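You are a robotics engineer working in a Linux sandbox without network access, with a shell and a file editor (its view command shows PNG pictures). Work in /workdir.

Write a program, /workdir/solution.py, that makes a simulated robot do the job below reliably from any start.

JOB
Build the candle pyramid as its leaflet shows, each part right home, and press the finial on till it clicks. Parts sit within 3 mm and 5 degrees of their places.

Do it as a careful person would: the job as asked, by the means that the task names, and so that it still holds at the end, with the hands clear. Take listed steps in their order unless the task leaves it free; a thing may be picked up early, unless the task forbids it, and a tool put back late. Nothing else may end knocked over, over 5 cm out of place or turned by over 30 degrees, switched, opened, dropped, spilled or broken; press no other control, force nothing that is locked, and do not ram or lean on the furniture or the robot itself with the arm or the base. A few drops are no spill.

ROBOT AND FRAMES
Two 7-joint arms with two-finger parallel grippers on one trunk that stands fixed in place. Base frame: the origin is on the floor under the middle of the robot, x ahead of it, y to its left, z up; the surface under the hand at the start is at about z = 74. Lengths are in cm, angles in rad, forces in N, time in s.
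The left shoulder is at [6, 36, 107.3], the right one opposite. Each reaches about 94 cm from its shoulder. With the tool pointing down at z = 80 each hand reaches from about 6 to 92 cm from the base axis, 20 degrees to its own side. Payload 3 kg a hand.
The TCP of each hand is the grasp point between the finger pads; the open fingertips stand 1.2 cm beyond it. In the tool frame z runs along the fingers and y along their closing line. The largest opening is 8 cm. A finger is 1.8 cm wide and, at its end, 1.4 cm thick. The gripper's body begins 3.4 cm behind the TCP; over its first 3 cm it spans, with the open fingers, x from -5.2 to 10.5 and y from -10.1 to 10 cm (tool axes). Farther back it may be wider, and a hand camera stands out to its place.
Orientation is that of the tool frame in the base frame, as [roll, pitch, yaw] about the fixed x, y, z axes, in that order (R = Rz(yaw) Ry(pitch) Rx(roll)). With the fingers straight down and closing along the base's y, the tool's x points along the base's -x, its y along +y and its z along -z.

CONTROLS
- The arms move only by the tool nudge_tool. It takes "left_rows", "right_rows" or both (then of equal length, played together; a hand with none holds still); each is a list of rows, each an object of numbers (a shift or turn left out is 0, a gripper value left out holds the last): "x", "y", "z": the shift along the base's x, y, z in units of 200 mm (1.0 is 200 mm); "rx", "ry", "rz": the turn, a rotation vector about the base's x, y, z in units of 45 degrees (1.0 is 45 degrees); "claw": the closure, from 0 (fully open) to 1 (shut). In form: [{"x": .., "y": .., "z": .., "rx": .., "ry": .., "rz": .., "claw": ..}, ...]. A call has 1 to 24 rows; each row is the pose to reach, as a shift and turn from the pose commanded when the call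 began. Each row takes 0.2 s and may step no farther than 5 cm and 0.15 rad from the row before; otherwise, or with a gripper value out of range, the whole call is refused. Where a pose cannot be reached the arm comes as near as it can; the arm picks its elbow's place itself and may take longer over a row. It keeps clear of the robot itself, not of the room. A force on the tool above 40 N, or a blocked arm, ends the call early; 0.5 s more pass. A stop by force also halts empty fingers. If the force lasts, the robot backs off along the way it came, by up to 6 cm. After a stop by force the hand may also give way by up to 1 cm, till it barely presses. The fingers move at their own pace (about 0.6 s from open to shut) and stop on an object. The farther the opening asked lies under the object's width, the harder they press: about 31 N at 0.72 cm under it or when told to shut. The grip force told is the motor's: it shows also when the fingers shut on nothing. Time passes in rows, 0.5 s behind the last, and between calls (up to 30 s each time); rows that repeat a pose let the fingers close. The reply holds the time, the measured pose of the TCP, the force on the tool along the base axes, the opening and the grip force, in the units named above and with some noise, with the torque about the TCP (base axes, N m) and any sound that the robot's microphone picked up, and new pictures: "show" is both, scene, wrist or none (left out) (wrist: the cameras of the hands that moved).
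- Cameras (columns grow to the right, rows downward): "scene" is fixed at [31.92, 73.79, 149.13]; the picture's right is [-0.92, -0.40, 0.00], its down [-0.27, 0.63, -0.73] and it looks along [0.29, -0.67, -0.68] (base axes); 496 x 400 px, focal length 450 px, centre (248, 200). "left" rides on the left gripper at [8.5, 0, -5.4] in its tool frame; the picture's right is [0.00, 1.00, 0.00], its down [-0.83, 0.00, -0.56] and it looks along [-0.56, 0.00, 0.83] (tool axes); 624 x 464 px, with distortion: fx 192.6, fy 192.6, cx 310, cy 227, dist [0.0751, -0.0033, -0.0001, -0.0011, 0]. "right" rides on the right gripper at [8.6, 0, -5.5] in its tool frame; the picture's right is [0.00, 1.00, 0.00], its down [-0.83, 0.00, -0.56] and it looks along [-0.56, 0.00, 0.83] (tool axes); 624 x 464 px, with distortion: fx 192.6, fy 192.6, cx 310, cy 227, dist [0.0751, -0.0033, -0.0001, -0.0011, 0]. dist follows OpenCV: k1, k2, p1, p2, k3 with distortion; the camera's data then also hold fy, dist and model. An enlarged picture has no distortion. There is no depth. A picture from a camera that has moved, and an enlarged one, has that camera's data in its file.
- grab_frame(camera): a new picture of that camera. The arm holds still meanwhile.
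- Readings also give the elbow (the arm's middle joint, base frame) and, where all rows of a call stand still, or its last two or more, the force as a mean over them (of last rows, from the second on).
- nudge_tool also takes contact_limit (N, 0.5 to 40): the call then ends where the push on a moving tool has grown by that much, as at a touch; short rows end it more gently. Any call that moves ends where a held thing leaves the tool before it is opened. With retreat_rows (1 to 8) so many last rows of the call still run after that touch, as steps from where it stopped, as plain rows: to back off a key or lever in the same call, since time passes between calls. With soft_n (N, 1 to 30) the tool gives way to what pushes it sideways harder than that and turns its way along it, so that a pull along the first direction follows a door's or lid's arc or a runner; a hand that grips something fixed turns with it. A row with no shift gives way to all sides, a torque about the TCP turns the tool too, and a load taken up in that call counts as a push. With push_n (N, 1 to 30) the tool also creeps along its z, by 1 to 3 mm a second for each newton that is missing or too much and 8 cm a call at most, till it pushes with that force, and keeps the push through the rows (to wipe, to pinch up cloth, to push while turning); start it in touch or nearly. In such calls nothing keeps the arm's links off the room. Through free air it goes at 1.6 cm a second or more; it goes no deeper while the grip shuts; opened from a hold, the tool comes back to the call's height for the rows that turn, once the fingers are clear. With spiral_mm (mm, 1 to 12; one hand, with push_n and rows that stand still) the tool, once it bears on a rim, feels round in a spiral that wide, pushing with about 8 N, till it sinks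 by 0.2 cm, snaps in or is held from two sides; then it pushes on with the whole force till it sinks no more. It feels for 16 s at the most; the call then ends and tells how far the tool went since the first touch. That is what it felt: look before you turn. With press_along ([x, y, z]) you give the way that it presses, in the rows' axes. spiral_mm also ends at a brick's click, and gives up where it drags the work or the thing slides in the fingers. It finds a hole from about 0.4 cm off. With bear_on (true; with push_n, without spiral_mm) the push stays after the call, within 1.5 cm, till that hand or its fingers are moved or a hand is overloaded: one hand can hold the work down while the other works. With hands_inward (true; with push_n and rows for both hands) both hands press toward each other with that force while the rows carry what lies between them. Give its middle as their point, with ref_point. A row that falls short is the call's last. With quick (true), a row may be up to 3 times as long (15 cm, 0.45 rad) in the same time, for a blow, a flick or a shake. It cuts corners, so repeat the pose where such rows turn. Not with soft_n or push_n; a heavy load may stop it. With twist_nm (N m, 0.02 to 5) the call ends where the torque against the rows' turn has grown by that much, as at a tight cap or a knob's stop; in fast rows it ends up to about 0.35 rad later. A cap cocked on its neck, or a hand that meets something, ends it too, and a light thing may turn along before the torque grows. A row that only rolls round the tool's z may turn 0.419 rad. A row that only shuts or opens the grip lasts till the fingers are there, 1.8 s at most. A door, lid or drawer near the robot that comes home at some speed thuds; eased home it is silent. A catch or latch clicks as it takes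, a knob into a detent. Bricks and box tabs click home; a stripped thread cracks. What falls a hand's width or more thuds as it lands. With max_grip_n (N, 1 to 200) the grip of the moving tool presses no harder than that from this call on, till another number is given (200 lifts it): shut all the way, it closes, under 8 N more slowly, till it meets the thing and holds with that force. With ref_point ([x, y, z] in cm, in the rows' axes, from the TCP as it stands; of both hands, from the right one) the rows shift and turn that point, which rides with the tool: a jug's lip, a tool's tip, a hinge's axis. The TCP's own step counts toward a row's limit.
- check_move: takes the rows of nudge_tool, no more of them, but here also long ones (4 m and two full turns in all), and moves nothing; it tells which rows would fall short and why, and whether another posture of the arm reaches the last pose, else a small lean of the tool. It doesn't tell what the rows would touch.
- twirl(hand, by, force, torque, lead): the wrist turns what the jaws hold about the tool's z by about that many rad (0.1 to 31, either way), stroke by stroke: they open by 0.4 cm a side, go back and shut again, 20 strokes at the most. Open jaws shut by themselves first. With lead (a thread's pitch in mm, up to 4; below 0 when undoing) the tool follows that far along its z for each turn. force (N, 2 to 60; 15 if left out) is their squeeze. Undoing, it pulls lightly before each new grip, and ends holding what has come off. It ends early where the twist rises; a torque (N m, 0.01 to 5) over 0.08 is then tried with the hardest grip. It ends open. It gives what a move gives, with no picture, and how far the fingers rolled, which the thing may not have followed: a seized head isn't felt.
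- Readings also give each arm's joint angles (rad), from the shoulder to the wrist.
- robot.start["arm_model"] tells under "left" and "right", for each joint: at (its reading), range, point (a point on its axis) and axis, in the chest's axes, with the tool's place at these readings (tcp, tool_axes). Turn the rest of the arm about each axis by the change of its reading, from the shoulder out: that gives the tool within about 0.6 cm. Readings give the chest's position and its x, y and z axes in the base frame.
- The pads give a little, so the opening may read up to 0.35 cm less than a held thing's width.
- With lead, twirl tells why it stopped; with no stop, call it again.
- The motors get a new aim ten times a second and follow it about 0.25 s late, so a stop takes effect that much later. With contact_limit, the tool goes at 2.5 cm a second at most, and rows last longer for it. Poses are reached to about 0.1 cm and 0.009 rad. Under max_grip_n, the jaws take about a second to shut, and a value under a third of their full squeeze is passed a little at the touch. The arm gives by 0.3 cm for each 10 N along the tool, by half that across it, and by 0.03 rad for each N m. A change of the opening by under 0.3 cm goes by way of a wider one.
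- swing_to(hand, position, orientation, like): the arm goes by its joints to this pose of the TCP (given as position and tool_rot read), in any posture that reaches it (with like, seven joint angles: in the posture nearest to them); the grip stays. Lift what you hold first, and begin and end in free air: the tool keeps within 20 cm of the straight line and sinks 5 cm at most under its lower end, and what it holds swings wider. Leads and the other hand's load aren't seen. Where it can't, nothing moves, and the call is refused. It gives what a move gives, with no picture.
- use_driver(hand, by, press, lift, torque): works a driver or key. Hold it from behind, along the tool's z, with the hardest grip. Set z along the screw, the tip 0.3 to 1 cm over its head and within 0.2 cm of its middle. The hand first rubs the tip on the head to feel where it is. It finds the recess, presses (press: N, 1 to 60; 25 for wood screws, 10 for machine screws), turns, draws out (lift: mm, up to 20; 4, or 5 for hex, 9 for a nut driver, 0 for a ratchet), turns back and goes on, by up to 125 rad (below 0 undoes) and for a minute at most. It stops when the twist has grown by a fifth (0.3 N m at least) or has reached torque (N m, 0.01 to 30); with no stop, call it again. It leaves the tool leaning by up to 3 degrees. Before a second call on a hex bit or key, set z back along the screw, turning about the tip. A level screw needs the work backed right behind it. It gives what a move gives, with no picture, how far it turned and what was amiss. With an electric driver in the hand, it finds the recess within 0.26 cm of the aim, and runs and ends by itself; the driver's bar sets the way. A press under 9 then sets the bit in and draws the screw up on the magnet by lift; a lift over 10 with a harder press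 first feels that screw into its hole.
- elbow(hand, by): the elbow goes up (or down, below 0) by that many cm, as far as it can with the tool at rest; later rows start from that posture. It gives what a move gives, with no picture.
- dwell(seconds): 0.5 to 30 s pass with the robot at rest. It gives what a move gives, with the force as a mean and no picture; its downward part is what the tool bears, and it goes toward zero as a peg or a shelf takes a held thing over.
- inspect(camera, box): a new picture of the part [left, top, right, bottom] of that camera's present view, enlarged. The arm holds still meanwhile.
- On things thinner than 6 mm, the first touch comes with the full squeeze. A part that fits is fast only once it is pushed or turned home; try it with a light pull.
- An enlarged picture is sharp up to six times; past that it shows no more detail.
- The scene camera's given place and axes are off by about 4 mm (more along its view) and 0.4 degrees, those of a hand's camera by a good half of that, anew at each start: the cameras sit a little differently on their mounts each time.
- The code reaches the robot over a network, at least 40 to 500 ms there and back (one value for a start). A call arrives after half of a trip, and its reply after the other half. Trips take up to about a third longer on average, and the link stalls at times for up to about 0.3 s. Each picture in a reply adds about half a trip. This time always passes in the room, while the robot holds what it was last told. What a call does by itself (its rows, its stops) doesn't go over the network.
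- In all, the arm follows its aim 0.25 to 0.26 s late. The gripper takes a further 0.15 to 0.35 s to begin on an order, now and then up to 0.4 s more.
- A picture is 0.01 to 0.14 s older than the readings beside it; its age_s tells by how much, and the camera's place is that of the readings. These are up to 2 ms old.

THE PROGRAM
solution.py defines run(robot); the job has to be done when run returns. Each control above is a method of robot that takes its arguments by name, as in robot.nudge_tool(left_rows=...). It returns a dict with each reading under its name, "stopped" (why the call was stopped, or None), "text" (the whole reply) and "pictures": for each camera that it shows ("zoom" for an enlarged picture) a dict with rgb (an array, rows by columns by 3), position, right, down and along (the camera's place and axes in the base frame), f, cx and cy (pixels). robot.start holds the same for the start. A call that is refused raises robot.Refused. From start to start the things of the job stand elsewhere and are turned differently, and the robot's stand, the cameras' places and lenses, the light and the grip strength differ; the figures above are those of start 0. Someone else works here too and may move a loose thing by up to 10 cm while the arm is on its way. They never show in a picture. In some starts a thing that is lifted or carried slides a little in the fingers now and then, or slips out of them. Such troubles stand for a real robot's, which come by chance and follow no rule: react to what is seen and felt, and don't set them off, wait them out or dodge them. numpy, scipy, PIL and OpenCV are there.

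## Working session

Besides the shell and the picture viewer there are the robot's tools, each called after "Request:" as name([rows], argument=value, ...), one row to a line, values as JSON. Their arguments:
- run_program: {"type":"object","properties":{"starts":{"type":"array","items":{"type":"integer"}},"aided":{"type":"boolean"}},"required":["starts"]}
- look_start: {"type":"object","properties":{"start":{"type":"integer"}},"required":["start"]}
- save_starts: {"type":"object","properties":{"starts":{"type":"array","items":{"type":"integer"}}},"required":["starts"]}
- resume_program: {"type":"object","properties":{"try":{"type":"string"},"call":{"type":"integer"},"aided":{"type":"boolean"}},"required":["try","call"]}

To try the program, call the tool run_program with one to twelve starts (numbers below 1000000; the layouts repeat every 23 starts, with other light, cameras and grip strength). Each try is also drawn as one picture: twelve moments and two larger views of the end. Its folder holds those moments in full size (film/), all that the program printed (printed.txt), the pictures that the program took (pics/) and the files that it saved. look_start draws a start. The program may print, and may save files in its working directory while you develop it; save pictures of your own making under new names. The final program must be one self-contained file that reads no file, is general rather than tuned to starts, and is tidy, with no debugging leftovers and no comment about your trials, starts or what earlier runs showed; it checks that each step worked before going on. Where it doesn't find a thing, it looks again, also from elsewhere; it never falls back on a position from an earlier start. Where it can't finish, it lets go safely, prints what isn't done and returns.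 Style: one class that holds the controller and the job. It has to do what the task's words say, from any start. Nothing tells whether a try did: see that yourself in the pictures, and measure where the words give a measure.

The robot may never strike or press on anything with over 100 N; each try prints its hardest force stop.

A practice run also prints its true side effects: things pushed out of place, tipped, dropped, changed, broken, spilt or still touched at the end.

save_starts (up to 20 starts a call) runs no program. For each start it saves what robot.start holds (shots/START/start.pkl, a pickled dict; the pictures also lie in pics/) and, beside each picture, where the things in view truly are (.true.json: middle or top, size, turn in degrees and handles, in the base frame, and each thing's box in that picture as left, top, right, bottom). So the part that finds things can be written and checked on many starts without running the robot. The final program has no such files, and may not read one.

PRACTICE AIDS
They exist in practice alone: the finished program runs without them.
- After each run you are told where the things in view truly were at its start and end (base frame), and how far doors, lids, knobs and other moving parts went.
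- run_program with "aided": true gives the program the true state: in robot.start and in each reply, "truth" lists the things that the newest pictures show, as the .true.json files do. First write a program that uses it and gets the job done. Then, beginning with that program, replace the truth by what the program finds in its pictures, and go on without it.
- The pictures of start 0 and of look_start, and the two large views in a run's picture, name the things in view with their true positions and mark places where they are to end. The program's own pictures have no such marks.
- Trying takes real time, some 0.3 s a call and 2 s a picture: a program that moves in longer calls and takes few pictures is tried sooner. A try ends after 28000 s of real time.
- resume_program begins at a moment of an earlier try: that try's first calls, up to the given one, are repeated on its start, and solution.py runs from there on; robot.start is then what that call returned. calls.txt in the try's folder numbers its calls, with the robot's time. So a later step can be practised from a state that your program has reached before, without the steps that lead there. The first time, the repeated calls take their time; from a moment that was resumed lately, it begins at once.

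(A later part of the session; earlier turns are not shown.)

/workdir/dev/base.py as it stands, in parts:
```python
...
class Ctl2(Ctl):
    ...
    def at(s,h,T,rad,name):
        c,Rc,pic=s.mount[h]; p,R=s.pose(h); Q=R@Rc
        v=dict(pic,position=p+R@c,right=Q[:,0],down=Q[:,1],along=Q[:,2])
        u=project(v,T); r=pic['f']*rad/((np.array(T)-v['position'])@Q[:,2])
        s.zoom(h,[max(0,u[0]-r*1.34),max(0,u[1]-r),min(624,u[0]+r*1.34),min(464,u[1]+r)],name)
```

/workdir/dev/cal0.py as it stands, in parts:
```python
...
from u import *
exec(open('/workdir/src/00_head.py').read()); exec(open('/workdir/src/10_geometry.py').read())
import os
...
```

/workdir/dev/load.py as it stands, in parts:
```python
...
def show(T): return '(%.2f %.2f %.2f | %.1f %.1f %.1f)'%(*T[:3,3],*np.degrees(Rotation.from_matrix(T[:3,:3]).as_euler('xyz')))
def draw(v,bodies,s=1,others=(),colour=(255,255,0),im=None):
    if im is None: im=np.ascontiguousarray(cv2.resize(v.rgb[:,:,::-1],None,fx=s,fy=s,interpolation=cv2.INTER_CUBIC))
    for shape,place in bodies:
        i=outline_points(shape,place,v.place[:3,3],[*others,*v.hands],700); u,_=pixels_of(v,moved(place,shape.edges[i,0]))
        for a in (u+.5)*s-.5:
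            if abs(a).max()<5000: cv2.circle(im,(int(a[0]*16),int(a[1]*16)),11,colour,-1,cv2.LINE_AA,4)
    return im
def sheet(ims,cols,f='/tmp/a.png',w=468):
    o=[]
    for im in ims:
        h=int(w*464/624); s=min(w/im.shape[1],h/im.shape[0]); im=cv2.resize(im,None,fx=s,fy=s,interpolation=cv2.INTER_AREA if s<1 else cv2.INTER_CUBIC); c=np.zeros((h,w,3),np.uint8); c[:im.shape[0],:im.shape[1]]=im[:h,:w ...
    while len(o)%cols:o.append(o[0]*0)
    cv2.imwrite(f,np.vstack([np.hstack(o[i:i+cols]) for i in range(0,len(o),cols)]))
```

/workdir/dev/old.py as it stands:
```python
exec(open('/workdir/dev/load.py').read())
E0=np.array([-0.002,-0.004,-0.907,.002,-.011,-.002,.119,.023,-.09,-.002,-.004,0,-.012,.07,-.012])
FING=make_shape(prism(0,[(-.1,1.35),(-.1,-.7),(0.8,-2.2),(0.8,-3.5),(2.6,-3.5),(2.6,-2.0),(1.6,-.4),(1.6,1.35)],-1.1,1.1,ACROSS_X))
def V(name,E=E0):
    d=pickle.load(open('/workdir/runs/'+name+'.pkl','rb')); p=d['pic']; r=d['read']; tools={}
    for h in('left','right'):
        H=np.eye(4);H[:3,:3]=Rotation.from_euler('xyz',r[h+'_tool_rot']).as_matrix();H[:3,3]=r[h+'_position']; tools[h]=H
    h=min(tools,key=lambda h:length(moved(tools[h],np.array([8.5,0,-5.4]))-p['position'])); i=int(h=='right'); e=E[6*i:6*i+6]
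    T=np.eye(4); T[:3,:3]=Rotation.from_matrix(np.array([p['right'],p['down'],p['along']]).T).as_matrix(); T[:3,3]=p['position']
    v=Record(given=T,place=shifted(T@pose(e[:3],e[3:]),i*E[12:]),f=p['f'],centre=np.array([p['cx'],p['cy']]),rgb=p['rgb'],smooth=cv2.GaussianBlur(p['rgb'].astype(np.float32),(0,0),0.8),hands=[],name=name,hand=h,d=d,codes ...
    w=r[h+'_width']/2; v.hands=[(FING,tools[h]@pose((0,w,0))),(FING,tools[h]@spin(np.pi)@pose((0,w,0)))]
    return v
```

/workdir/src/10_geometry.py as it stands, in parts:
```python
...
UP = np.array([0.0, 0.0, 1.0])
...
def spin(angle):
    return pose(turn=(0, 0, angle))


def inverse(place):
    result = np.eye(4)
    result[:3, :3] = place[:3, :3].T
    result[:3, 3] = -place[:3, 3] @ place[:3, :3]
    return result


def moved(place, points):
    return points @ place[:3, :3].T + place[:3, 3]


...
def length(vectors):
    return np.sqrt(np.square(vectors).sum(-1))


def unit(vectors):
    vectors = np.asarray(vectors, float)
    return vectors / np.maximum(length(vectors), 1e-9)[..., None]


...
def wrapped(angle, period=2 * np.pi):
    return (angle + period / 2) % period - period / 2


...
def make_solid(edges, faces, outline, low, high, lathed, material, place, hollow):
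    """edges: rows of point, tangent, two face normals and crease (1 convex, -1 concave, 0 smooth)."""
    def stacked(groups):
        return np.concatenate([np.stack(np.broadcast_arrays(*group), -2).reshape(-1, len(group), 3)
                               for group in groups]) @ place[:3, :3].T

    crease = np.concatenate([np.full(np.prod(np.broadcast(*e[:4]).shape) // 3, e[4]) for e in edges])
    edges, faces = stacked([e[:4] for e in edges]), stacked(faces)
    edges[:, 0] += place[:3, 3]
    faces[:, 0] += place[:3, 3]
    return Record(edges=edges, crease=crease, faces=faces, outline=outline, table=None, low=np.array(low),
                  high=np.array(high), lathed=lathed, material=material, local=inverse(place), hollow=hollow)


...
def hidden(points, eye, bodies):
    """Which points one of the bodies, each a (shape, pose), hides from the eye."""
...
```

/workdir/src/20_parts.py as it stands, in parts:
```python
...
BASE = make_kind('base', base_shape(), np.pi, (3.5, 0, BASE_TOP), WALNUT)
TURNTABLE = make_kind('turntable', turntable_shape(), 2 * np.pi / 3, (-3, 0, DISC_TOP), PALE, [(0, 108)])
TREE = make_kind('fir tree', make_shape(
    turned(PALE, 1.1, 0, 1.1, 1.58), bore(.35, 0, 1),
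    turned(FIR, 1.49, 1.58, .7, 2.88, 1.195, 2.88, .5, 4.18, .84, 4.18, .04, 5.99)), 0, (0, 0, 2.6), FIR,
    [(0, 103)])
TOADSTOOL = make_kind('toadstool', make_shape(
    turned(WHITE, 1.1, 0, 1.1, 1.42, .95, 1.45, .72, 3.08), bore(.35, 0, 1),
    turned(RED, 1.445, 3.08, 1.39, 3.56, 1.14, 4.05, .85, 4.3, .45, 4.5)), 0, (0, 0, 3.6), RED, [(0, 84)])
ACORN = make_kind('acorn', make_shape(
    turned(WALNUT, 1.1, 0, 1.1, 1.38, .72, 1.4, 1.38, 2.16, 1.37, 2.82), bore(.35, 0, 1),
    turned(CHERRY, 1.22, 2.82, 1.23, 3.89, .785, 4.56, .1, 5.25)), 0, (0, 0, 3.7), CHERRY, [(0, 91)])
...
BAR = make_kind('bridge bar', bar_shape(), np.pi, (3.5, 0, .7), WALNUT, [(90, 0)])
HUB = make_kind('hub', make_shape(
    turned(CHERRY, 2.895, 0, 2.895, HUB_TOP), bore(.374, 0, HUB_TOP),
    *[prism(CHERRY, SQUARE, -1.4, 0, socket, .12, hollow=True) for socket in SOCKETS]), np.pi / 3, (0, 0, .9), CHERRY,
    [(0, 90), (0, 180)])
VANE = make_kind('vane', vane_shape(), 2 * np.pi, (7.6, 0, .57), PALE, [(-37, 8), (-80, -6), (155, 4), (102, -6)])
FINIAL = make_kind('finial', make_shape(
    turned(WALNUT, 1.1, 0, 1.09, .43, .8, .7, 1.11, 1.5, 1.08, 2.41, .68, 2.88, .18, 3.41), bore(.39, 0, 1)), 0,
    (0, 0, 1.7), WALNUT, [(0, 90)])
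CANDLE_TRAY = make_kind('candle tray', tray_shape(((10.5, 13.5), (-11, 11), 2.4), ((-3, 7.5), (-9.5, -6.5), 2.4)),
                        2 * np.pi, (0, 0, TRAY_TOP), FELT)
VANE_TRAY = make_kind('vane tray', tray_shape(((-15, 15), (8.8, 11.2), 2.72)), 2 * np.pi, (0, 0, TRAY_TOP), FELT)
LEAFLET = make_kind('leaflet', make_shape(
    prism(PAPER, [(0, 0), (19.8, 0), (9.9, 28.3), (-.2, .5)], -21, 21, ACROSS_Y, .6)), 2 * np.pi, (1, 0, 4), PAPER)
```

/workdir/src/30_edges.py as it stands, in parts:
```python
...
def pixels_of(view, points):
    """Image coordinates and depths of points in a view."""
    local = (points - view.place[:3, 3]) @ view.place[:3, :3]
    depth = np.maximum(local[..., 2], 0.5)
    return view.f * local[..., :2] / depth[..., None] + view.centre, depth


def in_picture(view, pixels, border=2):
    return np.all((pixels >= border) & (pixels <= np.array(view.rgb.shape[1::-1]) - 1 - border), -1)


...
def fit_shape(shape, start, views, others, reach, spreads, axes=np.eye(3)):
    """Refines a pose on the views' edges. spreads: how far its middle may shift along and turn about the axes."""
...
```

View /tmp/a.png

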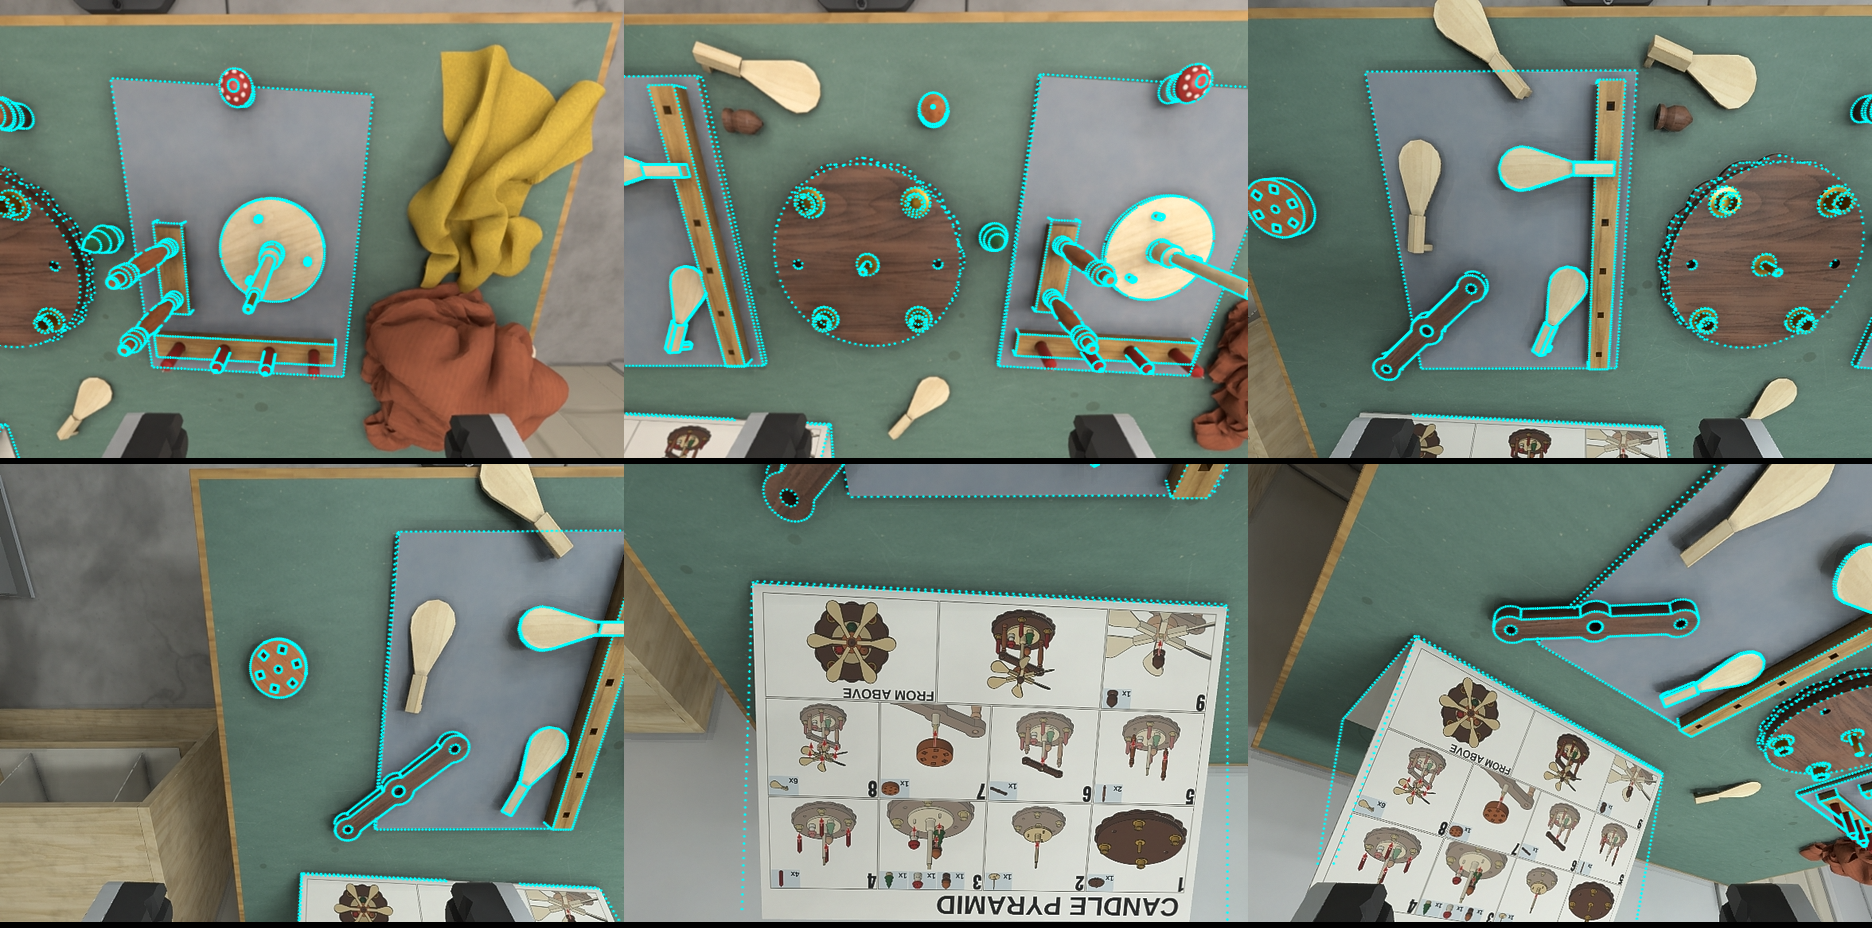

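```bash
cd /workdir && sed -i 's/\[(0, 0), (19.8, 0), (9.9, 28.3), (-.2, .5)\]/[(0, 0), (19.8, 0), (12.5, 27.3), (-.2, .5)]/' src/20_parts.py && cat > src/40_search.py <<'E'
# ---------------------------------------------------------------- finding a thing in pictures
# Each material's log tones against those of the table top: three means, then three spreads.
TONES = np.array([[.31, -.11, .25, .05, .07, .35], [.44, -.31, -.05, .05, .06, .35], [.47, -.07, -.50, .08, .06, .35],
                  [.69, -.33, -.35, .08, .07, .35], [1.1, .00, -.85, .20, .08, .35], [-.32, -.30, -.45, .10, .08, .35],
                  [.50, -.85, -.25, .09, .22, .50], [.26, .03, .05, .04, .04, .35], [.17, .15, .00, .04, .04, .30],
                  [.00, .00, -.05, .04, .04, .30], [.22, .06, .40, .04, .04, .25]])
TONE_LOW, TONE_CELL, TONE_BINS = np.array([-.6, -1.4, -2.2]), np.array([.032, .032, .22]), (64, 58, 16)
HEADINGS = 8


def affinity_table():
    """For each material and colour code, how well the colour suits it compared with the best material."""
    tones = TONE_LOW + TONE_CELL * (np.indices(TONE_BINS).reshape(3, -1).T + 0.5)
    density = np.array([(1 + np.square((tones - t[:3]) / t[3:]).sum(1) / 5) ** -4 for t in TONES])
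    return np.sqrt(density / np.maximum(density.max(0), 0.03)).astype(np.float32)


AFFINITY = affinity_table()


def log_tones(rgb):
    """Red and blue against green, and green itself, as logarithms."""
    red, green, blue = np.moveaxis(np.log(np.asarray(rgb, np.float32) + 6), -1, 0)
    return np.stack([red - green, blue - green, green], -1)


def table_tone(views):
    """The tone of the green table top, as the commonest greenish one."""
    tones = np.concatenate([log_tones(v.smooth[::4, ::4]).reshape(-1, 3) for v in views])
    tone = np.median(tones[np.argsort(tones[:, 0])[:len(tones) // 6]], 0)
    for _ in range(3):
        tone = np.median(tones[length(tones[:, :2] - tone[:2]) < 0.08], 0)
    return tone


def colour_codes(view, neutral):
    cells = ((log_tones(view.smooth) - neutral - TONE_LOW) / TONE_CELL).astype(int)
    return np.ravel_multi_index(tuple(np.moveaxis(cells, -1, 0)), TONE_BINS, 'clip').astype(np.uint16)


def ridge_maps(view):
    """For each heading of an edge's normal, the distance to the nearest such edge in quarter pixels."""
    tones = np.log(view.smooth + 25)
    gx, gy = (cv2.Sobel(tones, cv2.CV_32F, dx, 1 - dx) / 8 for dx in (1, 0))
    xx, xy, yy = (gx * gx).sum(-1), (gx * gy).sum(-1), (gy * gy).sum(-1)
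    angle, slope = 0.5 * np.arctan2(2 * xy, xx - yy), 4000 * np.sqrt(xx + yy)
    ridges = cv2.Canny((slope * np.cos(angle)).astype(np.int16), (slope * np.sin(angle)).astype(np.int16),
                       90, 170, L2gradient=True) > 0
    masks = [ridges & (np.abs(wrapped(angle - k * np.pi / HEADINGS, np.pi)) < 0.34) for k in range(HEADINGS)]
    return np.array([np.minimum(4 * cv2.distanceTransform(np.uint8(~m), cv2.DIST_L2, 3), 255) for m in masks], np.uint8)


def painted(view, bodies):
    """An image in which each pixel has a bit set for each material of the bodies that lies in its line of sight."""
    image = np.zeros(view.rgb.shape[:2], np.uint16)
    for shape, place in bodies:
        for solid in shape.solids:
            pixels, depth = pixels_of(view, moved(place, solid.corners))
            if depth.min() > 1:
                mask = np.zeros_like(image)
                cv2.fillConvexPoly(mask, cv2.convexHull(np.clip(pixels, -3000, 3000).astype(np.int32)), 1 << solid.material)
                image |= cv2.dilate(mask, np.ones((3, 3)))
    return image


def few(count, most):
    return np.random.default_rng(0).permutation(count)[:most]


def read_pixels(view, local):
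    """Row, column and whether it is seen, for points in the camera's axes."""
    pixels = view.f * local[..., :2] / np.maximum(local[..., 2:], 0.5) + view.centre + 0.5
    column, row = (np.clip(pixels[..., k], 0, view.rgb.shape[1 - k] - 1).astype(np.int32) for k in (0, 1))
    return row, column, view.clear[row, column]


def colour_evidence(view, material, row, column):
    """A colour that a known thing accounts for counts for less."""
    return AFFINITY[material, view.codes[row, column]] * (1 - 0.5 * (view.claimed[row, column] >> material & 1))


def likeness(shape, poses, views, blur=None, samples=40):
    """How well the views show the shape at each pose: by its colours and, given a blur (cm), its edges too."""
    index = few(len(shape.faces), samples)
    faces, materials = shape.faces[index].astype(np.float32), shape.materials[index]
    index = few(len(shape.edges), 700)
    edges, crease = shape.edges[index].astype(np.float32), shape.crease[index]
    sums = np.zeros((4, len(poses)))
    for view in views:
        local = (inverse(view.place) @ poses).astype(np.float32)
        middle = local[:, :3, :3] @ shape.middle + local[:, :3, 3]
        near = np.flatnonzero(in_picture(view, view.f * middle[:, :2] / np.maximum(middle[:, 2:], 0.5) + view.centre,
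                                         -0.5 * view.f * shape.radius / np.maximum(middle[:, 2:], 5)))
        turns, shifts = local[near, :3, :3].transpose(0, 2, 1), local[near, :3, 3]
        eyes = -np.einsum('nij,nj->ni', turns, shifts)

        def facing(samples, k):
            return eyes @ samples[:, k].T - (samples[:, 0] * samples[:, k]).sum(1)

        row, column, seen = read_pixels(view, faces[:, 0] @ turns + shifts[:, None])
        weight = seen * np.maximum(facing(faces, 1), 0) / length(eyes)[:, None]
        sums[:2, near] += (weight * colour_evidence(view, materials, row, column)).sum(1), weight.sum(1)
        if blur:
            a, b = facing(edges, 2) > 0, facing(edges, 3) > 0
            n, k = np.nonzero(np.where(a & b, crease != 0, (a ^ b) & (crease >= 0)))
            points, along = (edges[k, :2] @ turns[n]).transpose(1, 0, 2)
            points = points + shifts[n]
            along = along[:, :2] * points[:, 2:] - points[:, :2] * along[:, 2:]
            way = np.rint(np.arctan2(along[:, 0], -along[:, 1]) * HEADINGS / np.pi).astype(int) % HEADINGS
            row, column, seen = read_pixels(view, points)
            miss = view.ridges[way, row, column] * points[:, 2] / (4 * view.f * blur)
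            weight = seen * np.where(a & b, 0.4, 1.0)[n, k]
            sums[2:, near] += np.bincount(n, weight / (1 + miss ** 2), len(near)), np.bincount(n, weight, len(near))
    colour = sums[0] / (sums[1] + samples / 25)
    return colour * (sums[2] / (sums[3] + 8) if blur else 1)


def settled(shape, poses, floor):
    """The poses, each raised or lowered till the shape rests on the floor map."""
    points = np.vstack([shape.hull[few(len(shape.hull), 90)], shape.edges[few(len(shape.edges), 40), 0]])
    points = points @ poses[:, :3, :3].transpose(0, 2, 1) + poses[:, None, :3, 3]
    poses = poses.copy()
    poses[:, 2, 3] += (height_at(floor, points) - points[..., 2]).max(1)
    return poses


def jiggled(shape, poses, spread, spin_spread, count, random):
    """For each pose, itself and count - 1 others near it."""
    turns = random.normal(size=(len(poses), count, 3)) * spread / shape.radius
    turns[..., :2] *= random.random((len(poses), count, 1)) < 0.5
    own = random.normal(size=(len(poses), count, 1)) * spin_spread * UP
    shifts = random.normal(size=turns.shape) * spread * 0.7
    turns[:, 0] = own[:, 0] = shifts[:, 0] = 0
    result = np.repeat(poses, count, 0)
    middles = result[:, :3, :3] @ shape.middle + result[:, :3, 3] + shifts.reshape(-1, 3)
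    outer, inner = (Rotation.from_rotvec(t.reshape(-1, 3)).as_matrix() for t in (turns, own))
    result[:, :3, :3] = outer @ result[:, :3, :3] @ inner
    result[:, :3, 3] = middles - result[:, :3, :3] @ shape.middle
    return result


def distinct(kind, poses, scores, count):
    """Indices of the best poses that differ in place or, for up to three at a place, in attitude."""
    marks, chosen = poses[:, :3, :3] @ kind.mark + poses[:, :3, 3], []
    axes = poses[:, :3, 2] if kind.period < 3 else poses[:, :3, :3].reshape(-1, 9) / 1.4
    for i in np.argsort(-scores):
        close = [j for j in chosen if length(marks[i] - marks[j]) < 0.6 * kind.shape.radius]
        if len(close) < 3 and all(length(axes[i] - axes[j]) > 0.45 for j in close):
            chosen.append(i)
        if len(chosen) == count:
            break
    return chosen


def guesses(kind, views, floor, area, count):
    """Likely poses of a kind of thing that rests on the floor map within the area's cells, best first."""
    shape, stride = kind.shape, max(2, int(kind.shape.radius / 2.5))
    spots = MAP_ORIGIN + MAP_CELL * stride * np.argwhere(area[::stride, ::stride])
    seeds, scores = [], []
    for rest in kind.rests:
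        period = kind.period if abs(rest[2, 2]) > 0.99 and kind.period < 4 else 2 * np.pi
        attitudes = np.array([spin(2 * np.pi * k / 20) @ rest for k in range(max(1, round(20 * period / 2 / np.pi)))])
        attitudes[:, :3, 3] = -attitudes[:, :3, :3] @ kind.mark
        marks = np.c_[spots, height_at(floor, spots) - moved(attitudes[0], shape.hull)[:, 2].min()]
        sums = np.zeros((2, len(marks)))
        for view in views:
            row, column, seen = read_pixels(view, moved(inverse(view.place), marks))
            sums += seen * colour_evidence(view, kind.material, row, column), seen
        likely = sums[0] / (sums[1] + 0.2)
        marks = marks[np.argsort(-likely)[:min(900, np.sum(likely > 0.3))]]
        poses = np.tile(attitudes, (len(marks), 1, 1, 1))
        poses[..., :3, 3] += marks[:, None]
        score = likeness(shape, poses.reshape(-1, 4, 4), views).reshape(poses.shape[:2])
        best = np.arange(len(marks))[:, None], np.argsort(-score, 1)[:, :2]
        seeds += list(poses[best].reshape(-1, 4, 4))
        scores += list(score[best].ravel())
    if not seeds:
        return []
    poses = np.array(seeds)[np.argsort(scores)[-1500:]]
    spread = 0.25 + 0.07 * shape.radius
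    poses = poses[distinct(kind, poses, likeness(shape, poses, views, spread), count)]
    random = np.random.default_rng(0)
    for spread in np.geomspace(1.3 * spread, 0.12, 9):
        spin_spread = 0.6 * spread * kind.period if kind.period < 3.2 else 0
        poses = settled(shape, jiggled(shape, poses, spread, spin_spread, 28, random), floor)
        scores = likeness(shape, poses, views, max(spread, 0.18), 70).reshape(-1, 28)
        poses = poses[28 * np.arange(len(scores)) + scores.argmax(1)]
    return [poses[i] for i in distinct(kind, poses, scores.max(1), count)]


def colour_match(shape, place, views, others):
    """The share of the shape's visible faces that has the right colour."""
    index = few(len(shape.faces), 240)
    points, normals = moved(place, shape.faces[index, 0]), shape.faces[index, 1] @ place[:3, :3].T
    sums = np.array([0, 2.0])
    for view in views:
        eye = view.place[:3, 3]
        row, column, _ = read_pixels(view, moved(inverse(view.place), points))
        weight = np.maximum((unit(eye - points) * normals).sum(1), 0) * in_picture(view, pixels_of(view, points)[0])
        weight[weight > 0] *= ~hidden(points[weight > 0], eye, [(shape, place), *others, *view.hands])
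        sums += weight @ AFFINITY[shape.materials[index], view.codes[row, column]], weight.sum()
    return sums[0] / sums[1]
E
cat > src/25_maps.py <<'E'
# ---------------------------------------------------------------- height maps of the table
MAP_ORIGIN, MAP_CELL, MAP_SHAPE = np.array([20.0, -75.0]), 0.25, (400, 640)
MAP_SPOTS = (MAP_ORIGIN + MAP_CELL * np.moveaxis(np.indices(MAP_SHAPE), 0, -1)).astype(np.float32)


def cells_of(points):
    return tuple(np.clip((points[..., k] - MAP_ORIGIN[k]) / MAP_CELL + 0.5, 0, MAP_SHAPE[k] - 1).astype(np.int32)
                 for k in (0, 1))


def height_at(heights, points):
    return heights[cells_of(points)]


def disc(radius):
    span = np.arange(-int(radius / MAP_CELL + 0.5), int(radius / MAP_CELL + 0.5) + 1) * MAP_CELL
    return np.uint8(np.hypot(span, span[:, None]) <= radius + MAP_CELL / 2)


def height_map(bodies, ground, ceiling=np.inf):
    """The top of the bodies over each cell, leaving out the solids that reach above the ceiling."""
    heights = np.full(MAP_SHAPE, -np.inf, np.float32)
    for shape, place in bodies:
        for solid in shape.solids:
            points = moved(place, np.vstack([solid.faces[:, 0], solid.edges[:, 0]]))
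            if points[:, 2].max() < ceiling:
                np.maximum.at(heights, cells_of(points), points[:, 2])
    return np.maximum(cv2.morphologyEx(np.maximum(heights, 0), cv2.MORPH_CLOSE, np.ones((4, 4))), ground)
E
python - <<'E'
s=open('/workdir/src/10_geometry.py').read()
s=s.replace("""    return Record(edges=edges, crease=crease, faces=faces, outline=outline, table=None, low=np.array(low),
                  high=np.array(high), lathed=lathed, material=material, local=inverse(place), hollow=hollow)""","""    return Record(edges=edges, crease=crease, faces=faces, outline=outline, table=None, low=np.array(low),
                  high=np.array(high), lathed=lathed, material=material, local=inverse(place), hollow=hollow,
                  corners=edges[ConvexHull(edges[:, 0]).vertices, 0])""")
open('/workdir/src/10_geometry.py','w').write(s)
E
cat > /tmp/m.py <<'E'
exec(open('/workdir/dev/old.py').read())
import json
def prep(vs):
    for h in('left','right'):
        n=table_tone([v for v in vs if v.hand==h])
        for v in vs:
            if v.hand==h:
                v.codes=colour_codes(v,n); v.ridges=ridge_maps(v); v.clear=painted(v,v.hands)==0; v.clear[[0,-1]]=v.clear[:,[0,-1]]=False; v.claimed=np.zeros(v.clear.shape,np.uint16)
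def run(st,verbose=False):
    vs=[V('010_start%d/s%d'%(st,i),E0 if st==0 else np.zeros(15)) for i in range(4)]
    prep(vs); found=[]; area=np.zeros(MAP_SHAPE,bool); area[(MAP_SPOTS[...,0]>38)&(MAP_SPOTS[...,0]<100)&(abs(MAP_SPOTS[...,1]-3)<62)]=True
    for kind,n in[(BASE,1),(VANE_TRAY,1),(CANDLE_TRAY,1),(LEAFLET,1),(TURNTABLE,1),(BAR,1),(HUB,1),(VANE,6),(TREE,1),(TOADSTOOL,1),(ACORN,1),(FINIAL,1)]:
        t=time.process_time()
        B=[(k.shape,T) for k,T in found]; floor=cv2.erode(height_map([(k.shape,T) for k,T in found if k in(BASE,VANE_TRAY,CANDLE_TRAY)],74),disc(.3))
        for v in vs: v.claimed=painted(v,B)
        g=guesses(kind,vs,floor,area,8+3*n); t1=time.process_time()-t; res=[]
        for T in g[:2*n+2]:
            f=fit_shape(kind.shape,T,vs,B,.5,[.5,.5,.25,.1,.1,.2] if kind.shape.radius<10 else [1,1,.05,.003,.003,.1]); res.append((f.quality,colour_match(kind.shape,f.place,vs,B),f.place,likeness(kind.shape,f.place[None],vs,.18)[0]))
        res.sort(key=lambda r:-r[0]*r[1]); k=0; o=[]
        for q,c,T,l in res:
            dup=any(kk is kind and length(moved(T,kind.mark)-moved(TT,kind.mark))<(2 if n>1 else kind.shape.radius) for kk,TT in found)
            if dup: continue
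            o.append('%s%.2f/%.2f/%.2f'%('' if k<n else '!',q,c,l))
            if k<n: found.append((kind,T))
            k+=1
        if verbose: print(kind.name,'%.1f %.1f'%(t1,time.process_time()-t),*o,show(found[-1][1]))
        else: print(kind.name[:5],*o[:n+1],end='; ')
    print(); B=[(k.shape,T) for k,T in found]
    return [draw(v,B,others=B) for v in vs]
if __name__=='__main__':
    ims=run(0,True)+run(1,True)
    sheet(ims,4,w=520)
E
python /tmp/m.py; cp /tmp/m.py dev/t_search.py
```

```text
base 1.3 1.5 0.69/0.95/0.69 (65.85 10.07 74.04 | -0.3 0.2 -90.0)
vane tray 1.9 2.1 0.69/0.85/0.66 !0.23/0.44/0.20 (63.96 -17.49 74.23 | -1.4 -0.1 0.1)
candle tray 1.6 1.8 0.31/0.58/0.31 (54.75 39.37 76.37 | -10.5 0.3 176.8)
leaflet 0.5 0.6 0.76/0.78/0.53 !0.57/0.43/0.24 (88.52 -18.64 74.40 | -1.1 -0.1 -4.5)
turntable 0.7 0.9 0.16/0.91/0.25 !0.17/0.87/0.30 !0.17/0.83/0.31 (85.13 -53.25 79.77 | 145.6 69.5 146.7)
bridge bar 2.2 2.4 0.58/0.90/0.58 !0.14/0.74/0.36 (73.58 -27.93 75.32 | -0.1 -3.7 134.1)
hub 1.2 1.3 0.32/0.92/0.31 !0.31/0.93/0.33 !0.30/0.90/0.41 !0.26/0.92/0.30 (90.00 57.51 76.09 | 175.2 1.7 -176.2)
vane 3.5 3.9 0.86/0.98/0.78 0.84/0.99/0.76 0.83/0.98/0.83 0.82/0.98/0.74 0.77/0.99/0.71 0.63/0.92/0.63 (49.41 -15.31 76.39 | -28.0 14.5 -138.0)
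fir tree 0.5 0.6 0.56/0.95/0.45 !0.00/0.00/0.11 (62.96 23.92 74.11 | -0.1 -0.3 3.0)
toadstool 0.8 1.0 0.31/0.55/0.20 !0.30/0.38/0.18 (49.39 38.51 77.19 | -5.8 5.2 -11.4)
acorn 0.6 0.6 0.60/0.83/0.48 !0.34/0.71/0.28 !0.34/0.72/0.21 !0.31/0.69/0.24 (50.94 17.44 74.02 | -0.8 0.9 0.6)
finial 0.5 0.6 0.61/0.93/0.64 !0.26/0.84/0.32 (51.67 -2.72 75.25 | -106.1 71.4 -20.3)

base 1.1 1.3 0.53/0.97/0.64 (66.94 9.56 73.92 | -0.1 0.0 88.9)
vane tray 1.8 1.9 0.37/0.50/0.33 !0.31/0.51/0.24 !0.20/0.45/0.18 (64.75 -16.80 74.37 | 0.3 -1.0 -177.1)
candle tray 1.5 1.7 0.31/0.67/0.33 (66.98 38.34 74.04 | 0.0 -0.1 -1.9)
leaflet 0.5 0.5 0.33/0.71/0.31 !0.52/0.40/0.21 (87.88 -23.22 74.49 | -1.3 -0.2 -3.1)
turntable 0.7 0.9 0.40/0.96/0.54 !0.13/0.85/0.27 !0.12/0.79/0.23 !0.09/0.93/0.23 (63.38 39.20 74.98 | -0.3 0.5 -62.8)
bridge bar 1.6 1.8 0.29/0.84/0.38 (70.03 -23.36 76.92 | -87.0 -2.6 -178.1)
hub 1.2 1.3 0.36/0.92/0.29 !0.27/0.93/0.28 !0.26/0.94/0.30 !0.24/0.95/0.28 (90.20 56.98 75.81 | 174.7 1.0 -164.0)
vane 4.3 4.8 0.67/0.97/0.69 0.62/0.97/0.65 0.57/0.96/0.63 0.55/0.98/0.68 0.55/0.94/0.57 0.54/0.94/0.60 !0.36/0.87/0.47 !0.25/0.96/0.40 (66.48 -6.55 76.50 | -10.7 2.2 -86.4)
fir tree 0.1 0.2 0.54/0.95/0.50 (47.19 49.54 74.02 | -0.4 -0.7 1.0)
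toadstool 0.9 1.1 0.49/0.76/0.37 (49.25 16.47 74.18 | -9.8 13.1 15.2)
acorn 0.5 0.6 0.48/0.77/0.37 !0.26/0.77/0.15 !0.20/0.85/0.24 !0.21/0.66/0.26 (52.11 10.03 73.97 | -1.4 1.1 28.2)
finial 0.8 1.0 0.48/0.91/0.48 !0.10/0.87/0.30 (72.29 -37.74 73.89 | 1.2 0.0 -44.0)
```

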